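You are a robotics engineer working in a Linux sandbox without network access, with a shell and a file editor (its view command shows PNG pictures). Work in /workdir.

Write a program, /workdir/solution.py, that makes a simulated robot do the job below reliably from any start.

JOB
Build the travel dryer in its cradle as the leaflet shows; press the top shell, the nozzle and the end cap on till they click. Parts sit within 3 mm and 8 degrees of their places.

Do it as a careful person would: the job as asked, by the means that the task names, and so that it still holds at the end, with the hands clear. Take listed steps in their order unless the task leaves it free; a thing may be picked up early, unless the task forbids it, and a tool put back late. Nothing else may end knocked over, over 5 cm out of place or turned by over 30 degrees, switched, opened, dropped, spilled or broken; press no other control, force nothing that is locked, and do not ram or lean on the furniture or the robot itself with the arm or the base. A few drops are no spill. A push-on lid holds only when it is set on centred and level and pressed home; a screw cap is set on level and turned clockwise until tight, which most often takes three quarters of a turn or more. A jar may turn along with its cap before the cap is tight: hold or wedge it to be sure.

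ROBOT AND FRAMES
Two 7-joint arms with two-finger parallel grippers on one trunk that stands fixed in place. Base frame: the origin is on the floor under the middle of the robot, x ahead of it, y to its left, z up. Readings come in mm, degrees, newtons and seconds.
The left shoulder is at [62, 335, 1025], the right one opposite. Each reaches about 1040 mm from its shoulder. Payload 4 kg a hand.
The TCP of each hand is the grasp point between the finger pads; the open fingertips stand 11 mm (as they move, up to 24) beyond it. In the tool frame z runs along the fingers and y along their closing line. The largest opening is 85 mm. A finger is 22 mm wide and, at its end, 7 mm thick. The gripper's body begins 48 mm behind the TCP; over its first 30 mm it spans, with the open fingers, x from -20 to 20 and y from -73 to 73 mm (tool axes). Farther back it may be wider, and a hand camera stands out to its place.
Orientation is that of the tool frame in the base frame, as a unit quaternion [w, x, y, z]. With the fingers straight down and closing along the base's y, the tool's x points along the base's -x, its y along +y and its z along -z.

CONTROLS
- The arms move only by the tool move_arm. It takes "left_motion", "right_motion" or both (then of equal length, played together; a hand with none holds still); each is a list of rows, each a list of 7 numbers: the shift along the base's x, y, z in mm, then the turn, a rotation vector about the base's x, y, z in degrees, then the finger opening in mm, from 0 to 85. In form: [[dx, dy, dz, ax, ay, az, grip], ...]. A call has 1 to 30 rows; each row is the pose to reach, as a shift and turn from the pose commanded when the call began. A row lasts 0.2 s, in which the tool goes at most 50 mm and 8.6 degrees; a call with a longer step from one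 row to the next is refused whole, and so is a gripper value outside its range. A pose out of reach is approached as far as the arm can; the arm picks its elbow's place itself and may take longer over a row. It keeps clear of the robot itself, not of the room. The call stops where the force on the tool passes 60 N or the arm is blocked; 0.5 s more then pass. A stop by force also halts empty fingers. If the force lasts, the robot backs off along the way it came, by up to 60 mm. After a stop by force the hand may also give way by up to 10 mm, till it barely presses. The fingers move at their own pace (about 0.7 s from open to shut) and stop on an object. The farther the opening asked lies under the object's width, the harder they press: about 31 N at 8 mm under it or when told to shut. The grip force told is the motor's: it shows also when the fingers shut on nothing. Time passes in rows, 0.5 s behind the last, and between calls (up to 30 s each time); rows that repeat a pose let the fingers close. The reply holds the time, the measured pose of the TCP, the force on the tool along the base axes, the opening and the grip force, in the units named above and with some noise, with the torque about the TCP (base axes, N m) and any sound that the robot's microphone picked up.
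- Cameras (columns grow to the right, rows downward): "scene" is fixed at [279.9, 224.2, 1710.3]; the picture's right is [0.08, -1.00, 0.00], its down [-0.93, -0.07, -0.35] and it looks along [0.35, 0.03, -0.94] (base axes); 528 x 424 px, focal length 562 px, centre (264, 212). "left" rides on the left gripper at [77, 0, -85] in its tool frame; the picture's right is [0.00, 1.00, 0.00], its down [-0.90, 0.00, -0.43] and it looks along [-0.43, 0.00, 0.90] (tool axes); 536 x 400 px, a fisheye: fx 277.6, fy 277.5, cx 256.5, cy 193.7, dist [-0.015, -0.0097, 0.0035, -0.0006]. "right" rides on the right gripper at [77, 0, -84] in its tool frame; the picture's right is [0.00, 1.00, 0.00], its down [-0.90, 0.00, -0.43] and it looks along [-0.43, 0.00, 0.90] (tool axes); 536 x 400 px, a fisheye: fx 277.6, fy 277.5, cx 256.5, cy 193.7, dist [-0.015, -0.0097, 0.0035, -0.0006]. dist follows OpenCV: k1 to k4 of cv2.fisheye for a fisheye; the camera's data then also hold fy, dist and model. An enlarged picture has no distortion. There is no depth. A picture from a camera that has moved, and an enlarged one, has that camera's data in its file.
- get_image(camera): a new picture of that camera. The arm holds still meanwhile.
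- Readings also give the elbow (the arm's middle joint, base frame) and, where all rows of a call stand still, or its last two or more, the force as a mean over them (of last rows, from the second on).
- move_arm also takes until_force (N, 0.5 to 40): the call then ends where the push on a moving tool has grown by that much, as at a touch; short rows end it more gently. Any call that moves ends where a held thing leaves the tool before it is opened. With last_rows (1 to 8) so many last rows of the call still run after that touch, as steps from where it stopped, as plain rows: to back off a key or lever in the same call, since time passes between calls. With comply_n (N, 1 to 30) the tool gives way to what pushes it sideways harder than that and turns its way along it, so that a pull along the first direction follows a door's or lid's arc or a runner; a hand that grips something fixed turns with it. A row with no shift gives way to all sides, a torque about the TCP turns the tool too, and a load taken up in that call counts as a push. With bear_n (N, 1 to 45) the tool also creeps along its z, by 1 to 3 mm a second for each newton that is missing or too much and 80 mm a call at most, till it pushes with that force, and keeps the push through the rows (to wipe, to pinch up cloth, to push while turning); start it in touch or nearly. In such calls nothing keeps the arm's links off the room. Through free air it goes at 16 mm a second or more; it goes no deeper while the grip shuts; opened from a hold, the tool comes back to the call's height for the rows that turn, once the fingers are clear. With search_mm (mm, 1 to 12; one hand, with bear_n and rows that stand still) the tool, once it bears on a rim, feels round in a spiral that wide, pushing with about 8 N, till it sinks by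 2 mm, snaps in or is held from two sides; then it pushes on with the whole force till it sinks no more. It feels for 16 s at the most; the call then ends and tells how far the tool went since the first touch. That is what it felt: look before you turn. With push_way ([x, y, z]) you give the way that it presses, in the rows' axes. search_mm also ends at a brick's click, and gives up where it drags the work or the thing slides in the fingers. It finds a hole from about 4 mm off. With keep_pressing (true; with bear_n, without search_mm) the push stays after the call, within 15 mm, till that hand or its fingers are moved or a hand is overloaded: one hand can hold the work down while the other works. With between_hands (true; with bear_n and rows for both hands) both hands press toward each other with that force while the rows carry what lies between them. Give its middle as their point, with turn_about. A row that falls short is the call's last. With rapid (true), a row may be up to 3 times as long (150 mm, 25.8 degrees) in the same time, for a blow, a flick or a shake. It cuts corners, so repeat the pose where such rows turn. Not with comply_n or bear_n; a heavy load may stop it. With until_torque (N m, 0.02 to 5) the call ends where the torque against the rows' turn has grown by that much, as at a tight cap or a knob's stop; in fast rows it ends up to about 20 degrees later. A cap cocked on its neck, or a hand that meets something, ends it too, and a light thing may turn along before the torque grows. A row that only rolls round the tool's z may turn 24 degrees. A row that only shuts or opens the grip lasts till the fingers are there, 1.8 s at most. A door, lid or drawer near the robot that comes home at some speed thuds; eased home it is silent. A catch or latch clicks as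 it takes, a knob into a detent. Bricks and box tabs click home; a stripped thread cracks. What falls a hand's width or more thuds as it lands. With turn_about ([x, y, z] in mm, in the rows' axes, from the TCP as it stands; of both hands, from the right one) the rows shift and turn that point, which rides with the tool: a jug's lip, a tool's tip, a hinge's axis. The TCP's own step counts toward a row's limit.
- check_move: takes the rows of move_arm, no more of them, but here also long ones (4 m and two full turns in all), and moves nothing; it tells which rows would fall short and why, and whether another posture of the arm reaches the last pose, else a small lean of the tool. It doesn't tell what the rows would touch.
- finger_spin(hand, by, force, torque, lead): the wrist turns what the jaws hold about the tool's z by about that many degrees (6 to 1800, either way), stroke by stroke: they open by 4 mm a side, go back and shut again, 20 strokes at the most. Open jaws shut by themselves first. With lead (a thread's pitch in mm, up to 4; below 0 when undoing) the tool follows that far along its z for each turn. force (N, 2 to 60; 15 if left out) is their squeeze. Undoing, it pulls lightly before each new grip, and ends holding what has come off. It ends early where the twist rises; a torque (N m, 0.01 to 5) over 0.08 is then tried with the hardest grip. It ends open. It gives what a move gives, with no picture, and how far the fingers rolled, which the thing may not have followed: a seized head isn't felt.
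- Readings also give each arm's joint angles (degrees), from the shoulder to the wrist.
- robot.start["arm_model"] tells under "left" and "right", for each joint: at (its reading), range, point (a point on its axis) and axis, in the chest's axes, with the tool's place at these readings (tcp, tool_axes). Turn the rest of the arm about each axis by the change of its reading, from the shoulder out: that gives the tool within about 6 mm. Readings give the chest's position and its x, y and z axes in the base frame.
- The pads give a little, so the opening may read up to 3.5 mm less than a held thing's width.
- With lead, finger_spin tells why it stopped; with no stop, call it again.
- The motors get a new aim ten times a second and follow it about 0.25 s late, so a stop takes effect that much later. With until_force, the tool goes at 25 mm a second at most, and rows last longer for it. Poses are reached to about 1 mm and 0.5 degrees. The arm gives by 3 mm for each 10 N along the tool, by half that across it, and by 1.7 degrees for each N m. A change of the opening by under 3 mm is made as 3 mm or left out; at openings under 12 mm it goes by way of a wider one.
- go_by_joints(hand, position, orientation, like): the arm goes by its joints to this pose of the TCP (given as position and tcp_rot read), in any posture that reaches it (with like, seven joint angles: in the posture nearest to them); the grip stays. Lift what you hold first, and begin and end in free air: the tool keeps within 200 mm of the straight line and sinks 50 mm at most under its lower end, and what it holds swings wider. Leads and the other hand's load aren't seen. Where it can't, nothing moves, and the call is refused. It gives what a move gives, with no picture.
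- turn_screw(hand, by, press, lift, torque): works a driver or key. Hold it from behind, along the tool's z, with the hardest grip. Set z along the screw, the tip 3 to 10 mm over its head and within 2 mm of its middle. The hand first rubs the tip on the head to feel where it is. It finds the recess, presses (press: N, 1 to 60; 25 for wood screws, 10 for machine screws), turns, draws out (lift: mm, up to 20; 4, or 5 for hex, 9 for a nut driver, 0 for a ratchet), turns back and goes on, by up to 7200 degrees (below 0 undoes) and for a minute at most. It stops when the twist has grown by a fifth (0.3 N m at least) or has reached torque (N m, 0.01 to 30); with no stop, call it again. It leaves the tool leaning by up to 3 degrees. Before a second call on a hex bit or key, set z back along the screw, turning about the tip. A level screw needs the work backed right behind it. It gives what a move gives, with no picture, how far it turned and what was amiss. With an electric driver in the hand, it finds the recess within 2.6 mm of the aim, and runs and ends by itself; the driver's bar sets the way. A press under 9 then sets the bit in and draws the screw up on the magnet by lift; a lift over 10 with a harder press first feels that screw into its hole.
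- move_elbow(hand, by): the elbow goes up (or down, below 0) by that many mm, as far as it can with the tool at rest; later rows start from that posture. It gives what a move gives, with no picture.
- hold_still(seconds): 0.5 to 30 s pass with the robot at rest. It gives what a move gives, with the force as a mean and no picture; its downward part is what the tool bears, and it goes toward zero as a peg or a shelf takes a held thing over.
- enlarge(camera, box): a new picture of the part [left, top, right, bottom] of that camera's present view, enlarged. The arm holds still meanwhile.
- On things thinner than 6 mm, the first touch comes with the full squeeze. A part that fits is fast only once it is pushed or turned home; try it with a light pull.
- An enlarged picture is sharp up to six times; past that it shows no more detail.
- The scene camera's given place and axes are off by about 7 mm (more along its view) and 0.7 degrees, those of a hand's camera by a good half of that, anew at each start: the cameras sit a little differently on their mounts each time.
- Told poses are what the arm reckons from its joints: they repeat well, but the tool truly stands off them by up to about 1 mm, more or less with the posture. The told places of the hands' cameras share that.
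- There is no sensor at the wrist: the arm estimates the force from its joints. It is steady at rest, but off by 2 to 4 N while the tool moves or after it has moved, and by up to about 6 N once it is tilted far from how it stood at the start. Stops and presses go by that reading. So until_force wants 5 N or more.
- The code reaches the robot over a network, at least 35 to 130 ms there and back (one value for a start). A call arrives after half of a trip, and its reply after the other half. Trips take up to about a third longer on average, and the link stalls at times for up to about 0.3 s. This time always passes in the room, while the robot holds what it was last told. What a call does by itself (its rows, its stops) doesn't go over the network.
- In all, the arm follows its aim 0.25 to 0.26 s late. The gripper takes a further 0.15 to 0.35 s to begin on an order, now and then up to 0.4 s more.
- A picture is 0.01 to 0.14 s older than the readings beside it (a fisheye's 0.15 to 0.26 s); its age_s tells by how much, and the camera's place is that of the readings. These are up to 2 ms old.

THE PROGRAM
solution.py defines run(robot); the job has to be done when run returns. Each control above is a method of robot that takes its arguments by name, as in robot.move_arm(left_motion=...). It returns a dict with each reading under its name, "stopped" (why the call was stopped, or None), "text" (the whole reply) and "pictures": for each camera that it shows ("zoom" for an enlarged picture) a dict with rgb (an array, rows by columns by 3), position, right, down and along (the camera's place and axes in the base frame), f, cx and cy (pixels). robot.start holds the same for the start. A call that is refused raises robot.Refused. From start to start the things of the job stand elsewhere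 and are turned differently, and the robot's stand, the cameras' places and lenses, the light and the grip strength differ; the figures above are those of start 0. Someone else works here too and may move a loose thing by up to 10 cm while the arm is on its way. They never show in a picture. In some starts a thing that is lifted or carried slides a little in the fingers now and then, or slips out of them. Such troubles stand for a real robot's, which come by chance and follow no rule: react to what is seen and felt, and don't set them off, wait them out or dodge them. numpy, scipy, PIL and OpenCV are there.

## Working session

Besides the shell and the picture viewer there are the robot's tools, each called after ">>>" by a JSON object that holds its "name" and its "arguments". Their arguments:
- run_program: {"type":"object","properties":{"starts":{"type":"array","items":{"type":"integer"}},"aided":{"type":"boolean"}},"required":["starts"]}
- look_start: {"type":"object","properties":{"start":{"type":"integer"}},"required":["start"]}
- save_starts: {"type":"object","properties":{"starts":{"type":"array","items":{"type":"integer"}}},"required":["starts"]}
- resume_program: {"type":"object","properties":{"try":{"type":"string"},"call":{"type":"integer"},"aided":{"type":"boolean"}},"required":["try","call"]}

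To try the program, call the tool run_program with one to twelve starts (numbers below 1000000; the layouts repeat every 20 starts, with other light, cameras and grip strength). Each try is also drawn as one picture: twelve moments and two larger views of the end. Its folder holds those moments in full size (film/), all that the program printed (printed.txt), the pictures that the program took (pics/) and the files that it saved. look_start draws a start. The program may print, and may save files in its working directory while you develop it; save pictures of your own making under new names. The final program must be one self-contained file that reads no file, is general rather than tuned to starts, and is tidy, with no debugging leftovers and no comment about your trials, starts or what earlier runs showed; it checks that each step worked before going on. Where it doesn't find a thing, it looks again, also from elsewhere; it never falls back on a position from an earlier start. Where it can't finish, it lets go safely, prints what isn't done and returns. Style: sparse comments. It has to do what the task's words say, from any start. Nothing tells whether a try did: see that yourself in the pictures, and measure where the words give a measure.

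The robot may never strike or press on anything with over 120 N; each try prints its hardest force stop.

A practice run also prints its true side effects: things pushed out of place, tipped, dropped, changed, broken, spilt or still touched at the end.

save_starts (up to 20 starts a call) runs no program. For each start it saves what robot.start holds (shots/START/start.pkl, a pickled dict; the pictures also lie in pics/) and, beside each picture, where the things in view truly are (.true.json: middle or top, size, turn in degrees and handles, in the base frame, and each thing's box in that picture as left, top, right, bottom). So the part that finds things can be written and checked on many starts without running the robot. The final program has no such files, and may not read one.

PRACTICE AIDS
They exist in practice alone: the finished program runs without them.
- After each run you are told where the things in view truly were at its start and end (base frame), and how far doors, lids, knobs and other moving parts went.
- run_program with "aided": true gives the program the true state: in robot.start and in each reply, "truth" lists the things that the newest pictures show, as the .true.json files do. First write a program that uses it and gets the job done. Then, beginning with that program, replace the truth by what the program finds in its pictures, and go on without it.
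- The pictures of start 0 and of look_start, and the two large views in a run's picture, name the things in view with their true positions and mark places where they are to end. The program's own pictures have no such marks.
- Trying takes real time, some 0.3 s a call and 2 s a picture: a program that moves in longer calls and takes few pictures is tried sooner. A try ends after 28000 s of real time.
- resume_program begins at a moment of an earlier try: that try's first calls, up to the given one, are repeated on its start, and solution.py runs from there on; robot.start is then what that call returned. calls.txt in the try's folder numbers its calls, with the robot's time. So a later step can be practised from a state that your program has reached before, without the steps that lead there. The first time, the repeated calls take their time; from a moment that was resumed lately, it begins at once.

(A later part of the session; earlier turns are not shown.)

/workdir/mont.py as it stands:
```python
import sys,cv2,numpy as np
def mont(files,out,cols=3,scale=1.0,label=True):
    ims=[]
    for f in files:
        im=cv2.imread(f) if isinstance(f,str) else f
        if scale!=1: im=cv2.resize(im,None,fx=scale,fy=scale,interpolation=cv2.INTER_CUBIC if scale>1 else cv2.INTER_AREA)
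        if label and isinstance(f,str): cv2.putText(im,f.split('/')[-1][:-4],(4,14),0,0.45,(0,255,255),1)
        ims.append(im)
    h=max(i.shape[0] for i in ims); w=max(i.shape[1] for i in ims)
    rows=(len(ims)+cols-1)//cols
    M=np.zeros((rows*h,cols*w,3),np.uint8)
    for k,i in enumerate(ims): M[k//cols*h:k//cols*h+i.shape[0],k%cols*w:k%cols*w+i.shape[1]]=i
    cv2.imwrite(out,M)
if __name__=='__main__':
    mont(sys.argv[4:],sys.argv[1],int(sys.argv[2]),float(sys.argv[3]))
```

```bash
cd /workdir; ls; ls src runs; wc -l src/*; cat src/a_geometry.py
```

```text
ba.py
ba2.py
dev.py
exp2.py
explib.py
mont.py
pics
poses.pk
rect.py
runs
shots
solution.py
src
start0
t1.py
t2.py
t3.py
t4.py
t5.py
v
runs:
002_start0
003_start9
004_start3
005_start3
006_start3
007_start3
008_start3
009_start3
010_start3
011_start3
012_start3
013_start3
014_start3
015_start3
016_start3
017_start3
018_start3
019_start3
020_start3
021_start0
021_start1
021_start11
021_start14
021_start18
021_start19
021_start5
021_start8

src:
a_geometry.py
b_vision.py
collect.py
  241 src/a_geometry.py
  281 src/b_vision.py
   52 src/collect.py
  574 total
"""Builds the travel dryer in its cradle with the left arm and its hand camera. Lengths in mm, angles in degrees."""
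import itertools
from collections import namedtuple
from dataclasses import dataclass, field
from functools import cached_property

import cv2
import numpy as np
from scipy.ndimage import gaussian_filter1d, maximum_filter, maximum_filter1d
from scipy.spatial import ConvexHull, cKDTree
from scipy.spatial.transform import Rotation

TABLE = 740.0
X, Y, Z = np.eye(3)


# ---------------------------------------------------------------- poses

def rot(vector):
    return Rotation.from_rotvec(np.array(vector, float), degrees=True).as_matrix()


def rotvec(R):
    return Rotation.from_matrix(R[:3, :3]).as_rotvec(degrees=True)


def pose(position=(0, 0, 0), R=np.eye(3)):
    T = np.eye(4)
    T[:3, :3], T[:3, 3] = R, position
    return T


def inv(T):
    return np.linalg.inv(T)


def at(T, points):
    return np.asarray(points, float) @ T[:3, :3].T + T[:3, 3]


def norm(v):
    return np.linalg.norm(v, axis=-1)


def unit(v):
    return v / np.maximum(norm(v), 1e-9)[..., None]


def dot(a, b):
    return (a * b).sum(-1)


def swing(a, b):
    """Rotation vector of the shortest turn from direction a to direction b."""
    axis = np.cross(a, b)
    return unit(axis) * np.degrees(np.arctan2(norm(axis), a @ b))


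def wrap(angle):
    return (angle + 180) % 360 - 180


# ---------------------------------------------------------------- shapes

class Solid:
    """A convex body of one material, with points sampled along its edges and inside it."""

    def __init__(self, points, stuff='black', blunt=0.0, edged=True, spacing=1.5):
        points = np.array(points, float)
        hull = ConvexHull(points)
        self.points, self.stuff, self.blunt = points[hull.vertices], stuff, blunt
        self.planes = np.unique(hull.equations.round(3), axis=0)
        samples = []
        for i, facet in enumerate(hull.simplices if edged else []):
            for k, j in enumerate(hull.neighbors[i]):
                n1, n2 = hull.equations[[i, j], :3]
                a, b = points[np.delete(facet, k)]
                length = norm(b - a) - 3 * blunt
                if j > i and n1 @ n2 < 0.9999 and length > 0:
                    count = max(1, round(length / spacing))
                    for s in (np.arange(count) + 0.5) / count - 0.5:
                        samples.append([(a + b) / 2 + unit(b - a) * length * s, unit(b - a), n1, n2])
        self.edges = np.array(samples).reshape(-1, 4, 3)
        mix = np.random.default_rng(0).dirichlet(np.full(len(self.points), 2.5 / len(self.points)), 40)
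        self.spots = mix @ self.points

    def hides(self, eye, points):
        near = self.planes[:, :3] @ eye + self.planes[:, 3] - 0.03
        far = points @ self.planes[:, :3].T + self.planes[:, 3] - 0.03
        with np.errstate(divide='ignore', invalid='ignore'):
            t = near / (near - far)
        enter = np.where(near > 0, np.where(far < near, t, 2), 0).max(1)
        leave = np.where((near <= 0) & (far > 0), t, 1).min(1)
        return enter < leave

    def distance(self, points):
        return (points @ self.planes[:, :3].T + self.planes[:, 3]).max(1)


def corners(xs, ys, zs):
    return np.array(list(itertools.product(xs, ys, zs)), float)


def block(x, y, z, stuff, centre=(0, 0, 0)):
    return Solid(corners((-x / 2, x / 2), (-y / 2, y / 2), (-z / 2, z / 2)) + centre, stuff, blunt=0.9)


def rings(profile, angles):
    """Points of circles about the y axis; profile lists (y, radius)."""
    a = np.radians(angles)
    return np.vstack([np.stack([r * np.cos(a), np.full(len(a), y), r * np.sin(a)], 1) for y, r in profile])


def turned(profile, stuff, **options):
    return Solid(rings(profile, np.arange(0, 360, 7.5)), stuff, **options)


def octagon(y0, y1, stuff):
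    return Solid(rings([(y0, 21.65), (y1, 21.65)], np.arange(22.5, 360, 45)), stuff, blunt=1.2)


def disc(radius, stuff):
    return [turned([(-2.5, radius - 1), (-1.5, radius), (1.5, radius), (2.5, radius - 1)], stuff)]


def half_shell(side):
    """The top (side 1) or bottom (side -1) shell; origin on the barrel's axis, the handle along -x."""
    sections = ([(-73.7, 23.0), (-60.4, 23.0)], [(-60.4, 26.0), (-57.7, 26.0)],
                [(-57.7, 25.2), (-8.8, 29.9), (43.9, 29.9), (59.8, 27.8)],
                [(59.8, 28.5), (62.3, 28.5)], [(62.3, 25.5), (73.7, 25.5)])
    barrel = [Solid(rings(s, side * np.linspace(0, 180, 25)), 'red', spacing=2.5) for s in sections]
    for solid in barrel:
        p, along = solid.edges[:, 0], solid.edges[:, 1]
        solid.edges = solid.edges[(abs(p[:, 2]) > 0.01) | (abs(along[:, 0]) < 0.9)]
    points = []
    for z, inset in ((0, 0), (8.5, 0), (10.6, 0.4), (12.4, 1.6), (13.6, 3.4), (14, 5.5)):
        for y, first in ((26, 90), (2, 180)):
            for a in np.radians(first + np.arange(0, 91, 30)):
                points.append([-129.7 + (6 - inset) * np.cos(a), y + (6 - inset) * np.sin(a), side * z])
        points += [[-22, -4 + inset, side * z], [-22, 32 - inset, side * z]]
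    handle = Solid(points, 'red', spacing=2.5)
    x, y, z = handle.edges[:, 0].T
    notched = (abs(z) < 5) & ((abs(y - 14) < 10) | (y < 0) & ((abs(x + 72) < 12) | (abs(x + 43) < 7)))
    handle.edges = handle.edges[~notched & ((abs(x + 101) > 13) | (side > 0))]
    return barrel + [handle]


def nozzle():
    a = np.radians(np.arange(0, 360, 15))
    slot = np.stack([21 * np.sign(np.cos(a + 1e-3)) + 6 * np.cos(a), np.full(len(a), -40), 6 * np.sin(a)], 1)
    return [turned([(-10, 26), (10, 26)], 'black'),
            Solid(np.vstack([slot, rings([(-10, 26)], np.arange(0, 360, 7.5))]), 'black')]


def rolls(step, end=360):
    return [rot(Y * a) for a in np.arange(0, end, step)]


def flipped(turns):
    return turns + [R @ rot(Z * 180) for R in turns]


@dataclass(eq=False)
class Part:
    """A part in its own frame, which lies along the shell's axes when the part is seated."""
    name: str
    shape: list
    seat: tuple                 # in the shell's frame
    jaws: list                  # ways to hold it: closing line, width, middle; the first is the one for seating
    depth: float                # how far the fingertips then pass that middle
    alike: list                 # turns that leave it the same
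    downs: list                 # sides it can lie on, the proper one first
    racked: bool = False        # it is round, and stands in a rack

    @cached_property
    def points(self):
        return np.vstack([solid.points for solid in self.shape])

    @cached_property
    def size(self):
        return np.ptp(self.points, axis=0).max()

    def resting(self, down, yaw, place, floor=TABLE):
        R = rot(Z * yaw) @ rot(X * 180 if down[2] > 0.99 else swing(down, -Z))
        return pose([place[0], place[1], floor - (self.points @ R[2]).min()], R)


O = np.zeros(3)
SAME = [np.eye(3)]
BOTTOM = Part('bottom shell', half_shell(-1), O, [], 0, SAME, [-Z])
SCREEN = Part('intake screen', disc(23.5, 'blue'), (0, 54.4, 0), [(Y, 5, O), (X, 47, O)], -7,
              flipped(rolls(15)), [-Z, Y], True)
GRILLE = Part('mouth grille', disc(21, 'silver'), (0, -52.5, 0), [(Y, 5, O), (X, 42, O)], -7,
              flipped(rolls(15)), [-Z, Y], True)
HEATER = Part('heater', [turned([(-12, 18), (12, 18)], 'coil', edged=False), octagon(-22, -12, 'cream'),
                         octagon(12, 22, 'cream')],
              (0, -20.7, 0), [(X, 40, O), (Y, 44, O)], -1, flipped(rolls(45)), [-Z, Y])
MOTOR = Part('fan motor', [octagon(-11, 11, 'black'), turned([(16, 17), (27.5, 17)], 'white', edged=False),
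                           turned([(-11.2, 12), (11.2, 12)], 'silver', edged=False)],
             (0, 18, 0), [(X, 40, O), (Y, 38.5, 8.2 * Y)], -1, rolls(45), [-Z, Y, -Y])
SWITCH = Part('switch block', [block(34, 20, 21, 'white'), block(10, 12, 9, 'silver', -16 * Y)],
              (-72, 14, -0.9), [(X, 34, O), (Y, 32, -6 * Y), (Z, 21, O)], -1, rolls(180), [-Z, X, Y])
BUTTON = Part('cold shot button', [block(13, 20, 21, 'blue'), block(10, 12, 9, 'blue', -16 * Y)],
              (-43, 14, -0.9), [(Y, 32, -6 * Y), (X, 13, O), (Z, 21, O)], -1, rolls(180), [-Z, X, Y])
INLET = Part('cord inlet', [block(16, 24, 21, 'black'),
                            Solid([[x, y, z] for x, y in ((-5.6, 0), (4.4, -5.9), (4.4, 5.9)) for z in (10.55, 10.65)], 'white')],
             (-125.3, 14, -0.9), [(Y, 24, O), (X, 16, O), (Z, 21, O)], -2, SAME, [-Z, X, -X, Y, -Y, Z])
CAPACITOR = Part('capacitor', [block(12, 22, 21, 'yellow')], (-101, 14, -0.9), [(Y, 22, O), (X, 12, O), (Z, 21, O)], -2,
                 flipped(rolls(180)), [-Z, X, Y])
TOP = Part('top shell', half_shell(1), O, [(Y, 36, np.array([-52, 14, 0]))], -1, SAME, [-Z])
NOZZLE = Part('nozzle', nozzle(), (0, -70.5, 0), [(R @ X, 52, O) for R in rolls(15, 180)], 6,
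              rolls(180), [R @ -Z for R in rolls(22.5, 180)] + [Y], True)
CAP = Part('end cap', [turned([(-11, 28.5), (8.7, 28.5), (11, 26.2)], 'black'),
                       turned([(11, 20), (11.2, 20)], 'holes', edged=False),
                       turned([(-11.2, 20), (-11, 20)], 'hollow', edged=False)],
           (0, 73.5, 0), [(X, 57, O)], 6, rolls(15), [-Z, Y, -Y], True)
INNARDS = [SCREEN, GRILLE, HEATER, MOTOR, SWITCH, BUTTON, INLET, CAPACITOR]
PARTS = INNARDS + [TOP, NOZZLE, CAP]


def fingertip(opening):
    """How far the fingertips stand beyond the TCP."""
    return np.sqrt(57.5 ** 2 - (opening / 2 - 5.6) ** 2) - 33


def pad_faces(opening):
    """The grey sides of the finger pads that face the hand camera, in the tool frame."""
    zs = fingertip(opening) - np.array([2.6, 36.6])
    return [Solid(corners((10.9, 11), s * (opening / 2 + np.array([1.42, 6.47])), zs), 'silver') for s in (-1, 1)]


def gripper(opening):
    """Boxes (x, y and z ranges in the tool frame) that hold the fingers, the hand and its camera."""
    tip, half = fingertip(opening), opening / 2
    boxes = [((-20, 20), (-half - 31, half + 31), (-80, -48)), ((-45, 45), (-45, 45), (-200, -80)),
             ((45, 100), (-30, 30), (-130, -72))]
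    for s in (-1, 1):
        boxes += [((-11, 11), (s * half, s * (half + 7.5)), (tip - 18, tip)),
                  ((-11, 11), (s * half, s * (half + 15)), (tip - 38, tip - 18)),
                  ((-20, 20), (s * min(half, 25), s * (half + 28)), (-48, tip - 38))]
    return boxes
```

```bash
cd /workdir; cat src/b_vision.py
```

```text
# ---------------------------------------------------------------- vision

# Mean and spread of log brightness, log red/green and log blue/green, all against the mat's colour.
STUFFS = {
    'mat': ((-0.05, 0.0, 0.0), (0.5, 0.025, 0.025)),
    'wood': ((0.1, 0.28, -0.27), (0.4, 0.05, 0.06)),
    'red': ((-0.6, 0.85, 0.03), (0.45, 0.3, 0.08)),
    'blue': ((-0.4, -0.27, 0.3), (0.45, 0.12, 0.09)),
    'yellow': ((-0.15, 0.27, -0.8), (0.4, 0.07, 0.22)),
    'black': ((-1.1, 0.09, -0.04), (0.45, 0.04, 0.03)),
    'white': ((0.3, 0.11, -0.06), (0.4, 0.03, 0.025)),
    'cream': ((0.1, 0.135, -0.115), (0.45, 0.03, 0.03)),
    'silver': ((-0.25, 0.085, -0.035), (0.3, 0.03, 0.025)),
    'coil': ((-0.7, 0.18, -0.18), (0.45, 0.04, 0.045)),
}
TINTS = {'red': (1.0, -0.7, -0.3), 'blue': (-0.9, -0.1, 1.0), 'yellow': (0.4, 0.6, -1.0)}

# Points on edges: place, direction, the way out across the edge, how far to trust it, the material if it is an outline.
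Edges = namedtuple('Edges', 'place along across trust stuff')


@dataclass
class Lens:
    """What is learnt about the hand camera: its place against the told one, and the mat's colour in it."""
    mount: np.ndarray
    mat: np.ndarray = field(default_factory=lambda: np.full(3, 120.0))


class View:
    """An enlarged picture of the hand camera."""

    def __init__(self, picture, tcp, opening, lens):
        self.rgb = cv2.GaussianBlur(picture['rgb'].astype(np.float32), (0, 0), 0.7)
        self.tone = np.sqrt(self.rgb)
        self.f, self.centre = picture['f'], np.array([picture['cx'], picture['cy']]) - 0.5
        self.told = pose(tcp[:3, 3], np.stack([picture[k] for k in ('right', 'down', 'along')], 1))
        self.tcp, self.opening, self.lens = tcp, opening, lens
        self.hand = [Solid(corners(*box), edged=False) for box in gripper(opening)[:1] + gripper(opening)[3:]]

    @property
    def camera(self):
        return self.told @ self.lens.mount

    @cached_property
    def colours(self):
        r, g, b = cv2.split(np.log(cv2.GaussianBlur(self.rgb, (0, 0), 1.0) / self.lens.mat.astype(np.float32) + 0.08))
        return cv2.merge([(r + g + b) / 3, r - g, b - g])

    @cached_property
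    def stuff(self):
        """For each material, how well each pixel's colour fits it against the best-fitting one (0 to 1)."""
        odds = {name: (1 + (((self.colours - np.float32(mean)) / np.float32(spread)) ** 2).sum(2) / 5) ** -4
                for name, (mean, spread) in STUFFS.items()}
        best = np.maximum(np.max(list(odds.values()), 0), 1e-3)
        maps = {name: (value / best) ** 0.7 for name, value in odds.items()}
        light = self.colours[..., 0]
        rough = np.clip(self.blur(abs(light - self.blur(light, 2)), 3) / 0.08 - 0.4, 0, 1)
        return maps | {'holes': maps['black'] * rough, 'hollow': maps['black'] * (1 - rough)}

    @cached_property
    def grain(self):
        """Pixels per mm on the table in the middle of the picture."""
        return self.f / norm(self.on_plane(np.array(self.rgb.shape[1::-1]) / 2, TABLE + 10) - self.camera[:3, 3])

    def blur(self, image, mm):
        return cv2.GaussianBlur(image, (0, 0), mm * self.grain)

    def slant(self, mm):
        """The direction of the picture's edges, as cosine and sine of the doubled angle, fading where they are faint."""
        tone = self.blur(self.tone, 0.4)
        gx, gy = (cv2.Sobel(tone, cv2.CV_32F, *d) * max(1, 0.5 * self.grain) / 8 for d in ((1, 0), (0, 1)))
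        xx, yy, xy = (self.blur(g.sum(2), mm) for g in (gx * gx, gy * gy, gx * gy))
        return cv2.merge([xx - yy, 2 * xy]) / (xx + yy + 0.02)[..., None]

    def project(self, points):
        local = at(inv(self.camera), points)
        return self.f * local[..., :2] / np.maximum(local[..., 2:], 1) + self.centre

    def inside(self, pixels, margin=2):
        return ((pixels > margin) & (pixels < np.array(self.rgb.shape[1::-1]) - 1 - margin)).all(-1)

    def on_plane(self, pixels, height):
        C = self.camera
        rays = ((np.asarray(pixels, float) - self.centre) / self.f) @ C[:3, :2].T + C[:3, 2]
        return C[:3, 3] + rays * ((height - C[2, 3]) / np.minimum(rays[..., 2], -0.05))[..., None]

    def sample(self, image, points):
        pixels = self.project(points).astype(np.float32)
        return cv2.remap(image, pixels, None, cv2.INTER_LINEAR, borderMode=cv2.BORDER_REPLICATE)

    def hidden(self, points, things):
        hidden = np.zeros(len(points), bool)
        for solids, T in things:
            eye, local = at(inv(T), self.camera[:3, 3]), at(inv(T), points)
            for solid in solids:
                hidden |= solid.hides(eye, local)
        return hidden

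    def edges(self, shape, T, others):
        """The shape's edge points in sight. Unless others is None, the hand and these things may hide some."""
        found, eye = [], at(inv(T), self.camera[:3, 3])
        for solid in shape:
            p, along, n1, n2 = solid.edges.transpose(1, 0, 2)
            sight = unit(eye - p)
            front1, front2 = dot(n1, sight), dot(n2, sight)
            outline = front1 * front2 < 0
            keep = (outline | ((front1 > 0) & (front2 > 0) & (dot(n1, n2) < 0.8))) & (abs(dot(along, sight)) < 0.95)
            grazed = (np.maximum(front1, front2) < 0.35) & (solid.stuff == 'red')
            trust = np.where(outline & ~grazed, 1, 0.2)
            p, along, n1, n2, sight, outline, trust = (a[keep] for a in (p, along, n1, n2, sight, outline, trust))
            across = unit(np.cross(along, sight))
            across *= np.sign(dot(across, n1 + n2) + 1e-9)[:, None]
            bulge = np.where(outline[:, None], across, unit(n1 + n2))
            p = p + solid.blunt * (bulge - (n1 + n2) / (1 + dot(n1, n2))[:, None])
            keep = np.ones(len(p), bool)
            for other in shape:
                if other is not solid:
                    keep &= ~other.hides(eye, p)
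            found.append([a[keep] for a in (at(T, p), along @ T[:3, :3].T, across @ T[:3, :3].T, trust,
                                            np.where(outline, solid.stuff, ''))])
        found = Edges(*map(np.concatenate, zip(*found)))
        pixels, outline = self.project(found.place), found.stuff != ''
        apart = cKDTree(pixels[outline]).query(pixels)[0] * norm(found.place - self.camera[:3, 3]) / self.f
        keep = self.inside(pixels, 4) & (outline | (apart > 2.5))
        if others is not None:
            keep &= ~self.hidden(found.place, [(self.hand, self.tcp), *others])
        return Edges(*(a[keep] for a in found))

    def spots(self, shape, T, others=()):
        """For each solid in sight, its material and the points that should show it."""
        found = []
        for solid in shape:
            points = at(T, solid.spots)
            rest = [other for other in shape if other is not solid]
            points = points[~self.hidden(points, [(rest, T), *others])]
            if len(points) > 3:
                found.append((solid.stuff, points))
        return found

    def nearest_edges(self, edges, reach):
        """How far out from each edge point the picture's edge lies, how clear it is (0 to 1), and a pixel's size."""
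        p, along, across, _, stuffs = edges
        pixel = np.median(norm(p - self.camera[:3, 3])) / self.f
        step = max(reach / 7, 0.6 * pixel)
        s = np.arange(-20, 21) * step
        lines = p[:, None] + s[:, None] * across[:, None]
        profile = sum(self.sample(self.tone, lines + k * max(0.5, pixel) * along[:, None]) for k in (-1, 0, 1)) / 3
        width = max(1.0, 1.2 * pixel / step)
        fall = -gaussian_filter1d(profile, width, axis=1, order=1, mode='nearest') * width
        slope, gate = norm(fall), np.ones(fall.shape[:2])
        side = max(0.8, 2.5 * pixel, step) * across[:, None]
        for name in set(stuffs) - {''}:
            rows = stuffs == name
            within, without = (self.sample(self.stuff[name], lines[rows] + k * side[rows]) for k in (-1, 1))
            gate[rows] = 0.2 + np.clip(within - without, 0, 1)
            if name in TINTS:
                gate[rows] *= 0.15 + np.clip(2 * unit(fall[rows]) @ TINTS[name], 0, 1)
        peak = slope * gate * (slope == maximum_filter1d(slope, 3, axis=1))
        best = np.clip((peak * np.exp(-0.5 * (s / max(reach, 1.5 * pixel)) ** 2)).argmax(1), 1, 39)
        a, b, c = (slope[np.arange(len(p)), best + k] for k in (-1, 0, 1))
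        offset = s[best] + step * np.clip(0.5 * (a - c) / np.minimum(a - 2 * b + c, -1e-6), -1, 1)
        return offset, b ** 2 / (b ** 2 + 0.12 ** 2), pixel


def fit(shape, T, views, freedom, reach=3.0, others=(), axes=np.eye(3)):
    """Moves a shape onto its edges in the views. freedom: how far it may shift along and turn about the axes.
    Returns the pose and the share of its edges that were met."""
    prior = np.maximum(freedom, 1e-3) ** -2.0
    total, share = np.zeros(6), 0.0
    for scale in np.r_[np.geomspace(reach, min(reach, 0.4), 6), 0.3, 0.3]:
        rows = []
        for view in views:
            edges = p, _, across, trust, _ = view.edges(shape, T, others)
            if len(p) >= 5:
                offset, clear, pixel = view.nearest_edges(edges, scale)
                weight = clear * trust * min(1, 50 / len(p)) / max(0.2, 0.5 * pixel, 0.3 * scale) ** 2
                met = clear * np.exp(-0.5 * (offset / max(0.4, pixel)) ** 2)
                rows.append(np.column_stack([across @ axes, np.radians(np.cross(p - T[:3, 3], across)) @ axes,
                                             offset, weight, met, trust]))
        if not rows:
            return T, 0.0
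        rows = np.vstack(rows)
        A, (offset, weight, met, trust) = rows[:, :6], rows[:, 6:].T
        share, change = np.average(met, weights=trust), np.zeros(6)
        for _ in range(4):
            robust = weight / (1 + ((offset - A @ change) / scale) ** 2)
            change = np.linalg.solve(A.T @ (A * robust[:, None]) + np.diag(prior), A.T @ (offset * robust) - prior * total)
        total += change
        T = pose(T[:3, 3] + axes @ change[:3], rot(axes @ change[3:6]) @ T[:3, :3])
    return T, share


def calibrate(view):
    """Corrects the camera's mount so that the finger pads are seen where they are. Returns the share of edges met."""
    pads, freedom, axes = pad_faces(view.opening), [8, 8, 8, 0.5, 0.5, 0.5], view.camera[:3, :3]
    starts = [pose(axes @ shift) @ view.tcp for shift in corners((-4, 0, 4), (-4, 4), (-7, 0, 7))]
    seen, _ = max((fit(pads, T, [view], freedom, 3, None, axes) for T in starts), key=lambda found: found[1])
    seen, share = fit(pads, seen, [view], freedom, 1, None, axes)
    view.lens.mount = inv(view.told) @ view.tcp @ inv(seen) @ view.camera
    return share


def likeness(view, shape, T, others=(), shifts=np.zeros((1, 2))):
    """How well the colours in the picture suit the shape, for each shift of it in pixels."""
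    means = []
    for stuff, points in view.spots(shape, T, others):
        pixels = view.project(points)
        pixels = pixels[view.inside(pixels)]
        if len(pixels):
            where = (shifts[:, None] + pixels).astype(np.float32)
            means.append(0.1 + 0.9 * cv2.remap(view.stuff[stuff], where, None, cv2.INTER_LINEAR).mean(1))
    return np.exp(np.log(means).mean(0)) if means else np.zeros(len(shifts))


def blobs(view, part, height):
    """Places at this height where the picture has a patch of the part's colour and size, the plainest first."""
    stuff, width = view.stuff[part.shape[0].stuff], min(0.25 * part.size, 22)
    small = cv2.resize(stuff, None, fx=0.25, fy=0.25, interpolation=cv2.INTER_AREA)
    patch = view.blur(small, width / 4) - 0.8 * view.blur(small, width / 2)
    rows, columns = np.nonzero((patch == maximum_filter(patch, 5)) & (patch > 0.06))
    order = np.argsort(-patch[rows, columns])
    return view.on_plane(4 * np.stack([columns, rows], 1)[order] + 1.5, height)


def guesses(view, part, down, places, floor, slant):
    """For each place and turn of the part lying on this side, the pose near there that suits the picture best."""
    step, found = max(1, part.size / 55), []
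    shifts = corners(np.arange(-9, 10), np.arange(-9, 10), [0])[:, :2] * step * view.grain
    spin = sum(abs(rotvec(R) @ down) > 0.99 * norm(rotvec(R)) - 1e-6 for R in part.alike)
    for place, yaw in itertools.product(places, np.arange(0, 360 / spin, 15 if step < 2 else 7.5)):
        T = part.resting(down, yaw, place, floor)
        T[:2, 3] += place[:2] - at(T, part.shape[0].spots.mean(0) * (step < 2))[:2]
        edges = view.edges(part.shape, T, None)
        if len(edges.place) < 10:
            continue
        pixels = view.project(edges.place)
        dx, dy = unit(view.project(edges.place + edges.along) - pixels).T
        met = cv2.remap(slant, (shifts[:, None] + pixels).astype(np.float32), None, cv2.INTER_LINEAR)
        met = np.maximum(dot(met, -np.stack([dx * dx - dy * dy, 2 * dx * dy], 1)), 0).mean(1)
        score = (0.1 + met) * likeness(view, part.shape, T, (), shifts)
        T[:3, 3] = view.on_plane(view.project(T[:3, 3]) + shifts[score.argmax()], T[2, 3])
        found.append((score.max(), T))
    return [T for _, T in sorted(found, key=lambda guess: -guess[0])]


RACKS = [Solid(corners((0, 2000), (-2000, 2000), (TABLE - 5, TABLE + 8.5)), edged=False)], np.eye(4)


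def settle(view, part, T, others, reach=3.0):
    """Fits a part that lies about at T. Returns how sure that is (0 to 1) and its pose."""
    freedom, axes = [5, 5, 0, 0, 0, 8], np.eye(3)
    if part is TOP:
        freedom = [8, 8, 4, 4, 4, 5]
    elif part is BOTTOM:
        freedom = [8, 8, 0.5, 0, 0, 5]
    elif part.racked and abs(T[2, 1]) < 0.5:
        others, axes = [*others, RACKS], rot(Z * np.degrees(np.arctan2(-T[0, 1], T[1, 1])))
        freedom = [5, 5, 0.2, 1, 10 if part is NOZZLE else 0, 8]
    T, share = fit(part.shape, T, [view], freedom, reach, others, axes)
    seen = len(view.edges(part.shape, T, others).place) / max(len(view.edges(part.shape, T, None).place), 1)
    whole = view.inside(view.project(at(T, part.points))).mean()
    return share * likeness(view, part.shape, T, [(view.hand, view.tcp), *others])[0] * min(1, 1.6 * seen * whole), T


def locate(view, part, allowed, others, downs, tries=3):
    """Looks for a part that lies on one of these sides at an allowed place. Returns how sure it is and the pose."""
    best, big = (0.0, None), part.size > 100
    slant = view.slant(2.5 if big else 0.8)
    for down in downs:
        floor = TABLE + {BOTTOM: 15.3, TOP: 6}.get(part, 0)
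        places = [p for p in blobs(view, part, part.resting(down, 0, O, floor)[2, 3] + 15 * (part is TOP)) if allowed(p)]
        for T in guesses(view, part, down, places[:tries], floor, slant)[:4]:
            sure, T = settle(view, part, T, others, 7 if big else 2)
            if big:
                sure, T = settle(view, part, T, others, 2)
            sure *= 1 if down is part.downs[0] else 0.93
            if sure > best[0] and allowed(T[:3, 3]):
                best = sure, T
    return best
```

```bash
cd /workdir; cat dev.py; cat t5.py; cat src/collect.py
```

```text
import glob,pickle,os
for f in sorted(glob.glob('/workdir/src/[a-b]_*.py')): exec(compile(open(f).read(),f,'exec'))
from mont import mont
np.set_printoptions(precision=2,suppress=True,linewidth=200)
BY={p.name:p for p in PARTS+[BOTTOM]}; SHAPES={k:p.shape for k,p in BY.items()}
NAME={'slim nozzle':'nozzle'}
def loadP(path): return pickle.load(open(path,'rb'))
def mkview(P,mount):
    return View(P,pose(*P['tool']),min(85,P['w']),mount)
def mount0(P):
    C=np.stack([P[k] for k in('right','down','along')],1); return pose(C.T@(P['position']-P['tool'][0]))
def draw(view,shape,T,others=(),im=None,up=1,crop=False):
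    if im is None:
        im=(255*(view.rgb[...,::-1]/255)**.7).astype(np.uint8); im=cv2.resize(im,None,fx=up,fy=up,interpolation=cv2.INTER_CUBIC)
    p,al,ac,tr,st=view.edges(shape,T,others); ol=tr>.5
    uv=(view.project(p)+.5)*up-.5
    for q,o in zip(uv,ol): cv2.circle(im,(int(q[0]*16),int(q[1]*16)),14,(0,255,0) if o else (255,0,255),-1,cv2.LINE_AA,4)
    if crop and len(uv):
        c=(uv.min(0)+uv.max(0))/2; r=np.ptp(uv,axis=0).max()*.62; im=cv2.resize(cv2.getRectSubPix(im,(int(2*r),int(2*r)),tuple(c.tolist())),(crop,crop),interpolation=cv2.INTER_AREA)
    return im
def truth_pose(t):
    n=NAME.get(t['name'],t['name']); c=np.array(t['centre']); y=t['yaw']
    if n=='bottom shell': return pose(c+[53,0,14.6])
    R=rot(Z*{'heater':y+180,'fan motor':y+112.5}.get(n,0 if n in('nozzle','end cap','mouth grille','intake screen') else y+90))
    P=np.vstack([s.points for s in SHAPES[n]]); return pose(c-R@((P.min(0)+P.max(0))/2),R)

def lens0(P):
    L=Lens(mount0(P)); v=mkview(P,L)
    g=np.stack(np.meshgrid(np.arange(560,820,4.),np.arange(100,500,4.),[740.],indexing='ij'),-1)[:,:,0]
    c=v.sample(v.rgb,g).reshape(-1,3); L.mat=np.median(c[c[:,2]>c[:,0]*.95],0); return L
def cal(n):
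    M,m,T=pickle.load(open(f'runs/021_start{n}/cal.pk','rb')); return Lens(M,m),T
def lens3():
    Ps=[loadP(f) for f in sorted(glob.glob('/workdir/runs/005_start3/f*.pkl'))]
    m=np.mean([mount0(P)[:3,3] for P in Ps],0); x=loadP('/workdir/runs/005_start3/cal.pk')
    L=Lens(pose(m)@pose(x[3:6],rot(x[:3]))); L.mat=np.array([113.,128,130]); return L
from t1 import *
import sys
POSE=loadP('poses.pk')
def err(part,T,T0):
    return norm(T[:3,3]-T0[:3,3]),min(norm(rotvec((T[:3,:3]@S).T@T0[:3,:3])) for S in part.alike)
if __name__=='__main__':
  for n in map(int,sys.argv[1].split(',')):
    L,S=cal(n); SV=[mkview(loadP(f'runs/021_start{n}/{k}.pkl'),L) for k in('s0','s1','s2')]; t=time.time()
    for part in [BOTTOM]+PARTS:
        T0=POSE[n,part.name]; out=''
        for v in SV:
            s,T=locate(v,part,lambda p:520<p[0]<850 and abs(p[1]-S[1,3]+50)<340,[] if part is BOTTOM else [(BOTTOM.shape,S)],part.downs[:1],4)
            vis=v.inside(v.project(T0[:3,3]),10)
            if T is None: out+=f'|{"  none" if vis else "     -":24}'; continue
            e=err(part,T,T0); ok=e[0]<5 and e[1]<12
            out+=f'| {s:.2f} {"ok " if ok else "BAD" if vis else "fp "} {e[0]:5.1f} {e[1]:5.1f}   '
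        print(n,f'{part.name:17}',out)
    print(time.time()-t)
import numpy as np, pickle
from scipy.spatial.transform import Rotation as Rot
def rot(v): return Rot.from_rotvec(v,degrees=True).as_matrix()
def rv(R): return Rot.from_matrix(R).as_rotvec(degrees=True)
DOWN=np.diag([1.,-1,-1]); SH=np.array([62,335,1025.])
def ori(h,s=(0,0)): return rot([s[0],s[1],0])@rot([0,0,h])@DOWN
class A:
    def __init__(s,r): s.r=r; s.read(r.start); s.h=None; s.n=0; s.log=[]
    def read(s,L):
        s.L=L; s.p=np.array(L['left_position']); q=L['left_tcp_rot']; s.R=Rot.from_quat([*q[1:],q[0]]).as_matrix(); s.j=L['left_joint angles']
    def state(s):
        z=s.R[:,2]; ax=np.cross([0,0,-1],z); sw=ax/max(np.linalg.norm(ax),1e-9)*np.degrees(np.arccos(min(1,-z[2])))
        x=rot(-sw)@s.R[:,0]; h=np.degrees(np.arctan2(x[1],x[0])); h+=360*round((-s.j[6]-h)/360)
        return np.r_[s.p,h,sw[:2]]
    def go(s,p,h,sw=(0,0),g=85):
        b=np.r_[p,h,sw]
        while True:
            a=s.state(); d=b-a; n=int(np.ceil(max(1,np.linalg.norm(d[:3])/45,(abs(d[3])+np.linalg.norm(d[4:]))/8))); m=min(n,19)
            Q=[a+d*k/n for k in range(1,m+1)]; Q.append(Q[-1])
            s.read(s.r.move_arm(left_motion=[[*(q[:3]-s.p).tolist(),*rv(ori(q[3],q[4:])@s.R.T).tolist(),g] for q in Q]))
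            s.log.append((s.state(),s.j,s.L['left_elbow']))
            if m==n or s.L['stopped']: break
        if s.L['stopped'] or np.linalg.norm(s.p-p)>3: print('short',p,h,sw,s.p,s.L['stopped'])
    def pic(s,name,box):
        r=s.r.enlarge(camera='left',box=[int(b) for b in box]); P=dict(r['pictures']['zoom']); P['tool']=(s.p,s.R); P['truth']=r.get('truth'); P['w']=s.L['left_grip_width']
        pickle.dump(P,open(name+'.pkl','wb')); return P
    def look(s,name,X,d,h,size):
        X=np.array(X,float); u=(X-SH)[:2]; u/=np.linalg.norm(u)
        for t in range(0,50,5):
            sw=t*np.array([u[1],-u[0]]); z=ori(h,sw)[:,2]; p=X-d*z
            if np.linalg.norm(p-309.5*z-SH)<715: break
        s.go(p,h,sw); cy=194+278*(np.radians(25.5)-np.arctan(77/(d+84)))*-1; r=278*np.arctan(size/np.hypot(77,d+84))
        return s.pic(name,[256-r,max(0,cy-r),256+r,max(0,cy-r)+2*r])
def run(robot):
    a=A(robot); T={}
    rp=np.array(robot.start['right_position']); d=np.array([380,-420,1080])-rp
    a.read(robot.move_arm(right_motion=[[*(d*k/12).tolist(),0,0,0,85] for k in range(1,13)]))
    def note(P):
        for t in P['truth']: T[t['name']]=np.array(t['centre'])
    a.go([680,300,960],0); note(a.pic('s0',[86,0,426,270])); S=T['bottom shell']+[53,0,15]
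    a.go([640,S[1]+180,960],0); note(a.pic('s1',[116,0,396,270]))
    a.go([640,S[1]-230,960],0); note(a.pic('s2',[116,0,396,270]))
    c=S+[-50,0,0]
    for k,(h,dd) in enumerate([(-100,130),(0,130),(100,130)]): a.look(f'c{k}',c,dd,h,115)
    rg=np.random.default_rng(int(rp[2]))
    for k in ['intake screen','mouth grille','slim nozzle','end cap','heater','fan motor','switch block','cold shot button','cord inlet','capacitor','top shell']:
        if k not in T: print('missing',k); continue
        for i in range(2 if k in('fan motor','top shell','mouth grille') else 1): a.look(f"p_{k.replace(' ','-')}_{i}",T[k],120 if 'top' in k else 100,rg.uniform(-110,110),115 if 'top' in k else 55)
    pickle.dump(a.log,open('log.pk','wb'))
    if abs(rp[1]+10)<1:
        for rows in ([[0,0,20,0,0,0,85]],[[300,0,0,0,0,0,85],[0,0,0,0,0,170,85],[0,0,0,0,0,340,85]]):
            r=robot.check_move(left_motion=rows); print({k:v for k,v in r.items() if k not in('truth',)})
```

```bash
cd /workdir; cat t1.py; cat mont.py; cat explib.py; ls runs/021_start0 runs/021_start0/* | head -80; ls shots | head -30
```

```text
from dev import *
import time
def resid(v,sh,T,up=3,mag=15,others=()):
    im=draw(v,sh,T,up=up,others=others); e=v.edges(sh,T,others); o,c,_=v.nearest_edges(e,1.0)
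    a=(v.project(e[0])+.5)*up-.5; b=(v.project(e[0]+mag*o[:,None]*e[2])+.5)*up-.5
    for p,q,k in zip(a,b,c):
        if k>.5: cv2.line(im,tuple(p.astype(int)),tuple(q.astype(int)),(0,255,255),1,cv2.LINE_AA)
    lo=np.maximum(a.min(0)-40,0).astype(int); hi=(a.max(0)+40).astype(int); return im[lo[1]:hi[1],lo[0]:hi[0]]
if __name__=='__main__':
  for n in (0,1,5,8,11,14,18,19):
    Ps=[loadP(f'runs/021_start{n}/{k}.pkl') for k in('s0','s1','c0','c1','c2')]
    L=lens0(Ps[0]); M0=L.mount.copy(); V=[mkview(P,L) for P in Ps]
    for v in V[:2]+V[3:4]:
        L.mount=M0.copy(); t=time.time(); s=calibrate(v); print(n,L.mount[:3,3]-M0[:3,3],rotvec(L.mount),round(s,2),round(time.time()-t,1))
    T0=truth_pose([t for t in Ps[0]['truth'] if t['name']=='bottom shell'][0]); sh=SHAPES['bottom shell']
    T,s=fit(sh,T0,V[2:],[5,5,1,.01,.01,3],3)
    print('   ',T[:3,3]-T0[:3,3],rotvec(T),round(s,2),*[ (fit(sh,T,[v],[3,3,.01,.01,.01,1],1.5)[0]-T)[:2,3] for v in V])
    pickle.dump((L.mount,L.mat,T),open(f'runs/021_start{n}/cal.pk','wb'))
import sys,cv2,numpy as np
def mont(files,out,cols=3,scale=1.0,label=True):
    ims=[]
    for f in files:
        im=cv2.imread(f) if isinstance(f,str) else f
        if scale!=1: im=cv2.resize(im,None,fx=scale,fy=scale,interpolation=cv2.INTER_CUBIC if scale>1 else cv2.INTER_AREA)
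        if label and isinstance(f,str): cv2.putText(im,f.split('/')[-1][:-4],(4,14),0,0.45,(0,255,255),1)
        ims.append(im)
    h=max(i.shape[0] for i in ims); w=max(i.shape[1] for i in ims)
    rows=(len(ims)+cols-1)//cols
    M=np.zeros((rows*h,cols*w,3),np.uint8)
    for k,i in enumerate(ims): M[k//cols*h:k//cols*h+i.shape[0],k%cols*w:k%cols*w+i.shape[1]]=i
    cv2.imwrite(out,M)
if __name__=='__main__':
    mont(sys.argv[4:],sys.argv[1],int(sys.argv[2]),float(sys.argv[3]))
import numpy as np, cv2, pickle, time
from scipy.spatial.transform import Rotation as Rot
R0=np.diag([-1.,1,-1])
def Rz(a): return Rot.from_euler('z',a,degrees=True).as_matrix()
def Ry(a): return Rot.from_euler('y',a,degrees=True).as_matrix()
def Rx(a): return Rot.from_euler('x',a,degrees=True).as_matrix()
def q2R(q): return Rot.from_quat([q[1],q[2],q[3],q[0]]).as_matrix()
class Arm:
    verbose=False
    def __init__(s,robot,side):
        s.r=robot; s.side=side; s.last=robot.start
        s.p=np.array(s.last[side+'_position']); s.R=q2R(s.last[side+'_tcp_rot']); s.g=min(85,s.last[side+'_grip_width']); s.log=[]
    def meas(s): return np.array(s.last[s.side+'_position']), q2R(s.last[s.side+'_tcp_rot'])
    def go(s,p=None,R=None,g=None,step=40,hold=0,show=False,**kw):
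        p=s.p if p is None else np.array(p,float); R=s.R if R is None else R; g=s.g if g is None else g
        d=p-s.p; w=Rot.from_matrix(R@s.R.T).as_rotvec(degrees=True)
        n=max(1,int(np.ceil(max(np.linalg.norm(d)/step,np.linalg.norm(w)/8))))
        if n+hold>30:
            s.go(s.p+d/2,Rot.from_rotvec(w/2,degrees=True).as_matrix()@s.R,g,step,**kw)
            return s.go(p,R,g,step,hold,show,**kw)
        rows=[[*(d*k/n),*(w*k/n),g] for k in list(range(1,n+1))+[n]*hold]
        t=time.time()
        s.last=s.r.move_arm(**{s.side+'_motion':[[float(x) for x in r] for r in rows]},**kw)
        s.p,s.R,s.g=p,R,g
        L=s.last
        mp,mR=s.meas()
        if s.verbose or L['stopped'] or np.linalg.norm(mp-p)>3: print(s.side,'go',p.round(1),'at',mp,'dR',Rot.from_matrix(mR@R.T).as_rotvec(degrees=True).round(2),'F',L[s.side+'_wrist_force'],'w',L[s.side+'_grip_width'],L[s.side+'_gripper_force'],'stop',L['stopped'],list(L['pictures']),'t',L['clock'],round(time.time()-t,1))
        if show: print(L['text'])
        if L['stopped']: s.p,s.R=mp,mR
        return L
    def still(s,t=0.5): s.last=s.r.hold_still(seconds=t); return s.last
    def zoom(s,name,P,X,size):
        d=np.linalg.norm(np.array(X)-P['position']); u,v=proj(P,X); h=max(45,P['f']*size/2/d)
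        return s.pic(name,[u-h,v-h,u+h,v+h]) if 0<u<536 and 0<v<400 else None
    def pic(s,name,box=None,cam=None):
        cam=cam or s.side
        r=s.r.get_image(camera=cam) if box is None else s.r.enlarge(camera=cam,box=[int(b) for b in np.clip(box,0,[536,400,536,400])])
        P=dict(r['pictures'][cam if box is None else 'zoom']); P['tool']=s.meas(); P['truth']=r.get('truth'); P['joints']=s.last[s.side+'_joint angles']; P['w']=s.last[s.side+'_grip_width']
        pickle.dump(P,open(name+'.pkl','wb')); cv2.imwrite(name+'.png',P['rgb'][...,::-1])
        return P
def proj(P,X):
    X=np.asarray(X,float); d=X-P['position']
    c=np.stack([d@P['right'],d@P['down'],d@P['along']],-1)
    if P.get('model')=='fisheye':
        r=np.hypot(c[...,0],c[...,1]); th=np.arctan2(r,c[...,2]); k=P['dist']
        td=th*(1+k[0]*th**2+k[1]*th**4+k[2]*th**6+k[3]*th**8); s=td/np.maximum(r,1e-9)
        return np.stack([P['f']*c[...,0]*s+P['cx'],P['fy']*c[...,1]*s+P['cy']],-1)
    return np.stack([P['f']*c[...,0]/c[...,2]+P['cx'],P['f']*c[...,1]/c[...,2]+P['cy']],-1)
def rays(P,uv):
    x=(uv[...,0]-P['cx'])/P['f']; y=(uv[...,1]-P['cy'])/P.get('fy',P['f'])
    if P.get('model')=='fisheye':
        td=np.hypot(x,y); th=td.copy(); k=P['dist']
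        for _ in range(8): th=td/(1+k[0]*th**2+k[1]*th**4+k[2]*th**6+k[3]*th**8)
        s=np.sin(th)/np.maximum(td,1e-9); return np.stack([x*s,y*s,np.cos(th)],-1)
    d=np.stack([x,y,np.ones_like(x)],-1); return d/np.linalg.norm(d,axis=-1)[...,None]
def axes(P): return np.stack([P['right'],P['down'],P['along']],1)
runs/021_start0/ba.pk
runs/021_start0/c0.pkl
runs/021_start0/c1.pkl
runs/021_start0/c2.pkl
runs/021_start0/cal.pk
runs/021_start0/calls.txt
runs/021_start0/film.png
runs/021_start0/log.pk
runs/021_start0/p_capacitor_0.pkl
runs/021_start0/p_cold-shot-button_0.pkl
runs/021_start0/p_cord-inlet_0.pkl
runs/021_start0/p_end-cap_0.pkl
runs/021_start0/p_fan-motor_0.pkl
runs/021_start0/p_fan-motor_1.pkl
runs/021_start0/p_heater_0.pkl
runs/021_start0/p_intake-screen_0.pkl
runs/021_start0/p_mouth-grille_0.pkl
runs/021_start0/p_mouth-grille_1.pkl
runs/021_start0/p_slim-nozzle_0.pkl
runs/021_start0/p_switch-block_0.pkl
runs/021_start0/p_top-shell_0.pkl
runs/021_start0/p_top-shell_1.pkl
runs/021_start0/printed.txt
runs/021_start0/s0.pkl
runs/021_start0/s1.pkl
runs/021_start0/s2.pkl
runs/021_start0/solution.py

runs/021_start0:
ba.pk
c0.pkl
c1.pkl
c2.pkl
cal.pk
calls.txt
film
film.png
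log.pk
p_capacitor_0.pkl
p_cold-shot-button_0.pkl
p_cord-inlet_0.pkl
p_end-cap_0.pkl
p_fan-motor_0.pkl
p_fan-motor_1.pkl
p_heater_0.pkl
p_intake-screen_0.pkl
p_mouth-grille_0.pkl
p_mouth-grille_1.pkl
p_slim-nozzle_0.pkl
p_switch-block_0.pkl
p_top-shell_0.pkl
p_top-shell_1.pkl
pics
printed.txt
s0.pkl
s1.pkl
s2.pkl
solution.py

runs/021_start0/film:
00_0s.png
01_9s.png
02_16s.png
03_23s.png
04_32s.png
05_37s.png
06_43s.png
07_48s.png
08_55s.png
09_60s.png
10_68s.png
11_69s.png

runs/021_start0/pics:
000_left.json
000_left.png
000_right.json
000_right.png
000_scene.json
000_scene.png
0
1
10
11
12
13
14
15
16
17
18
19
2
3
4
5
6
7
8
9
```

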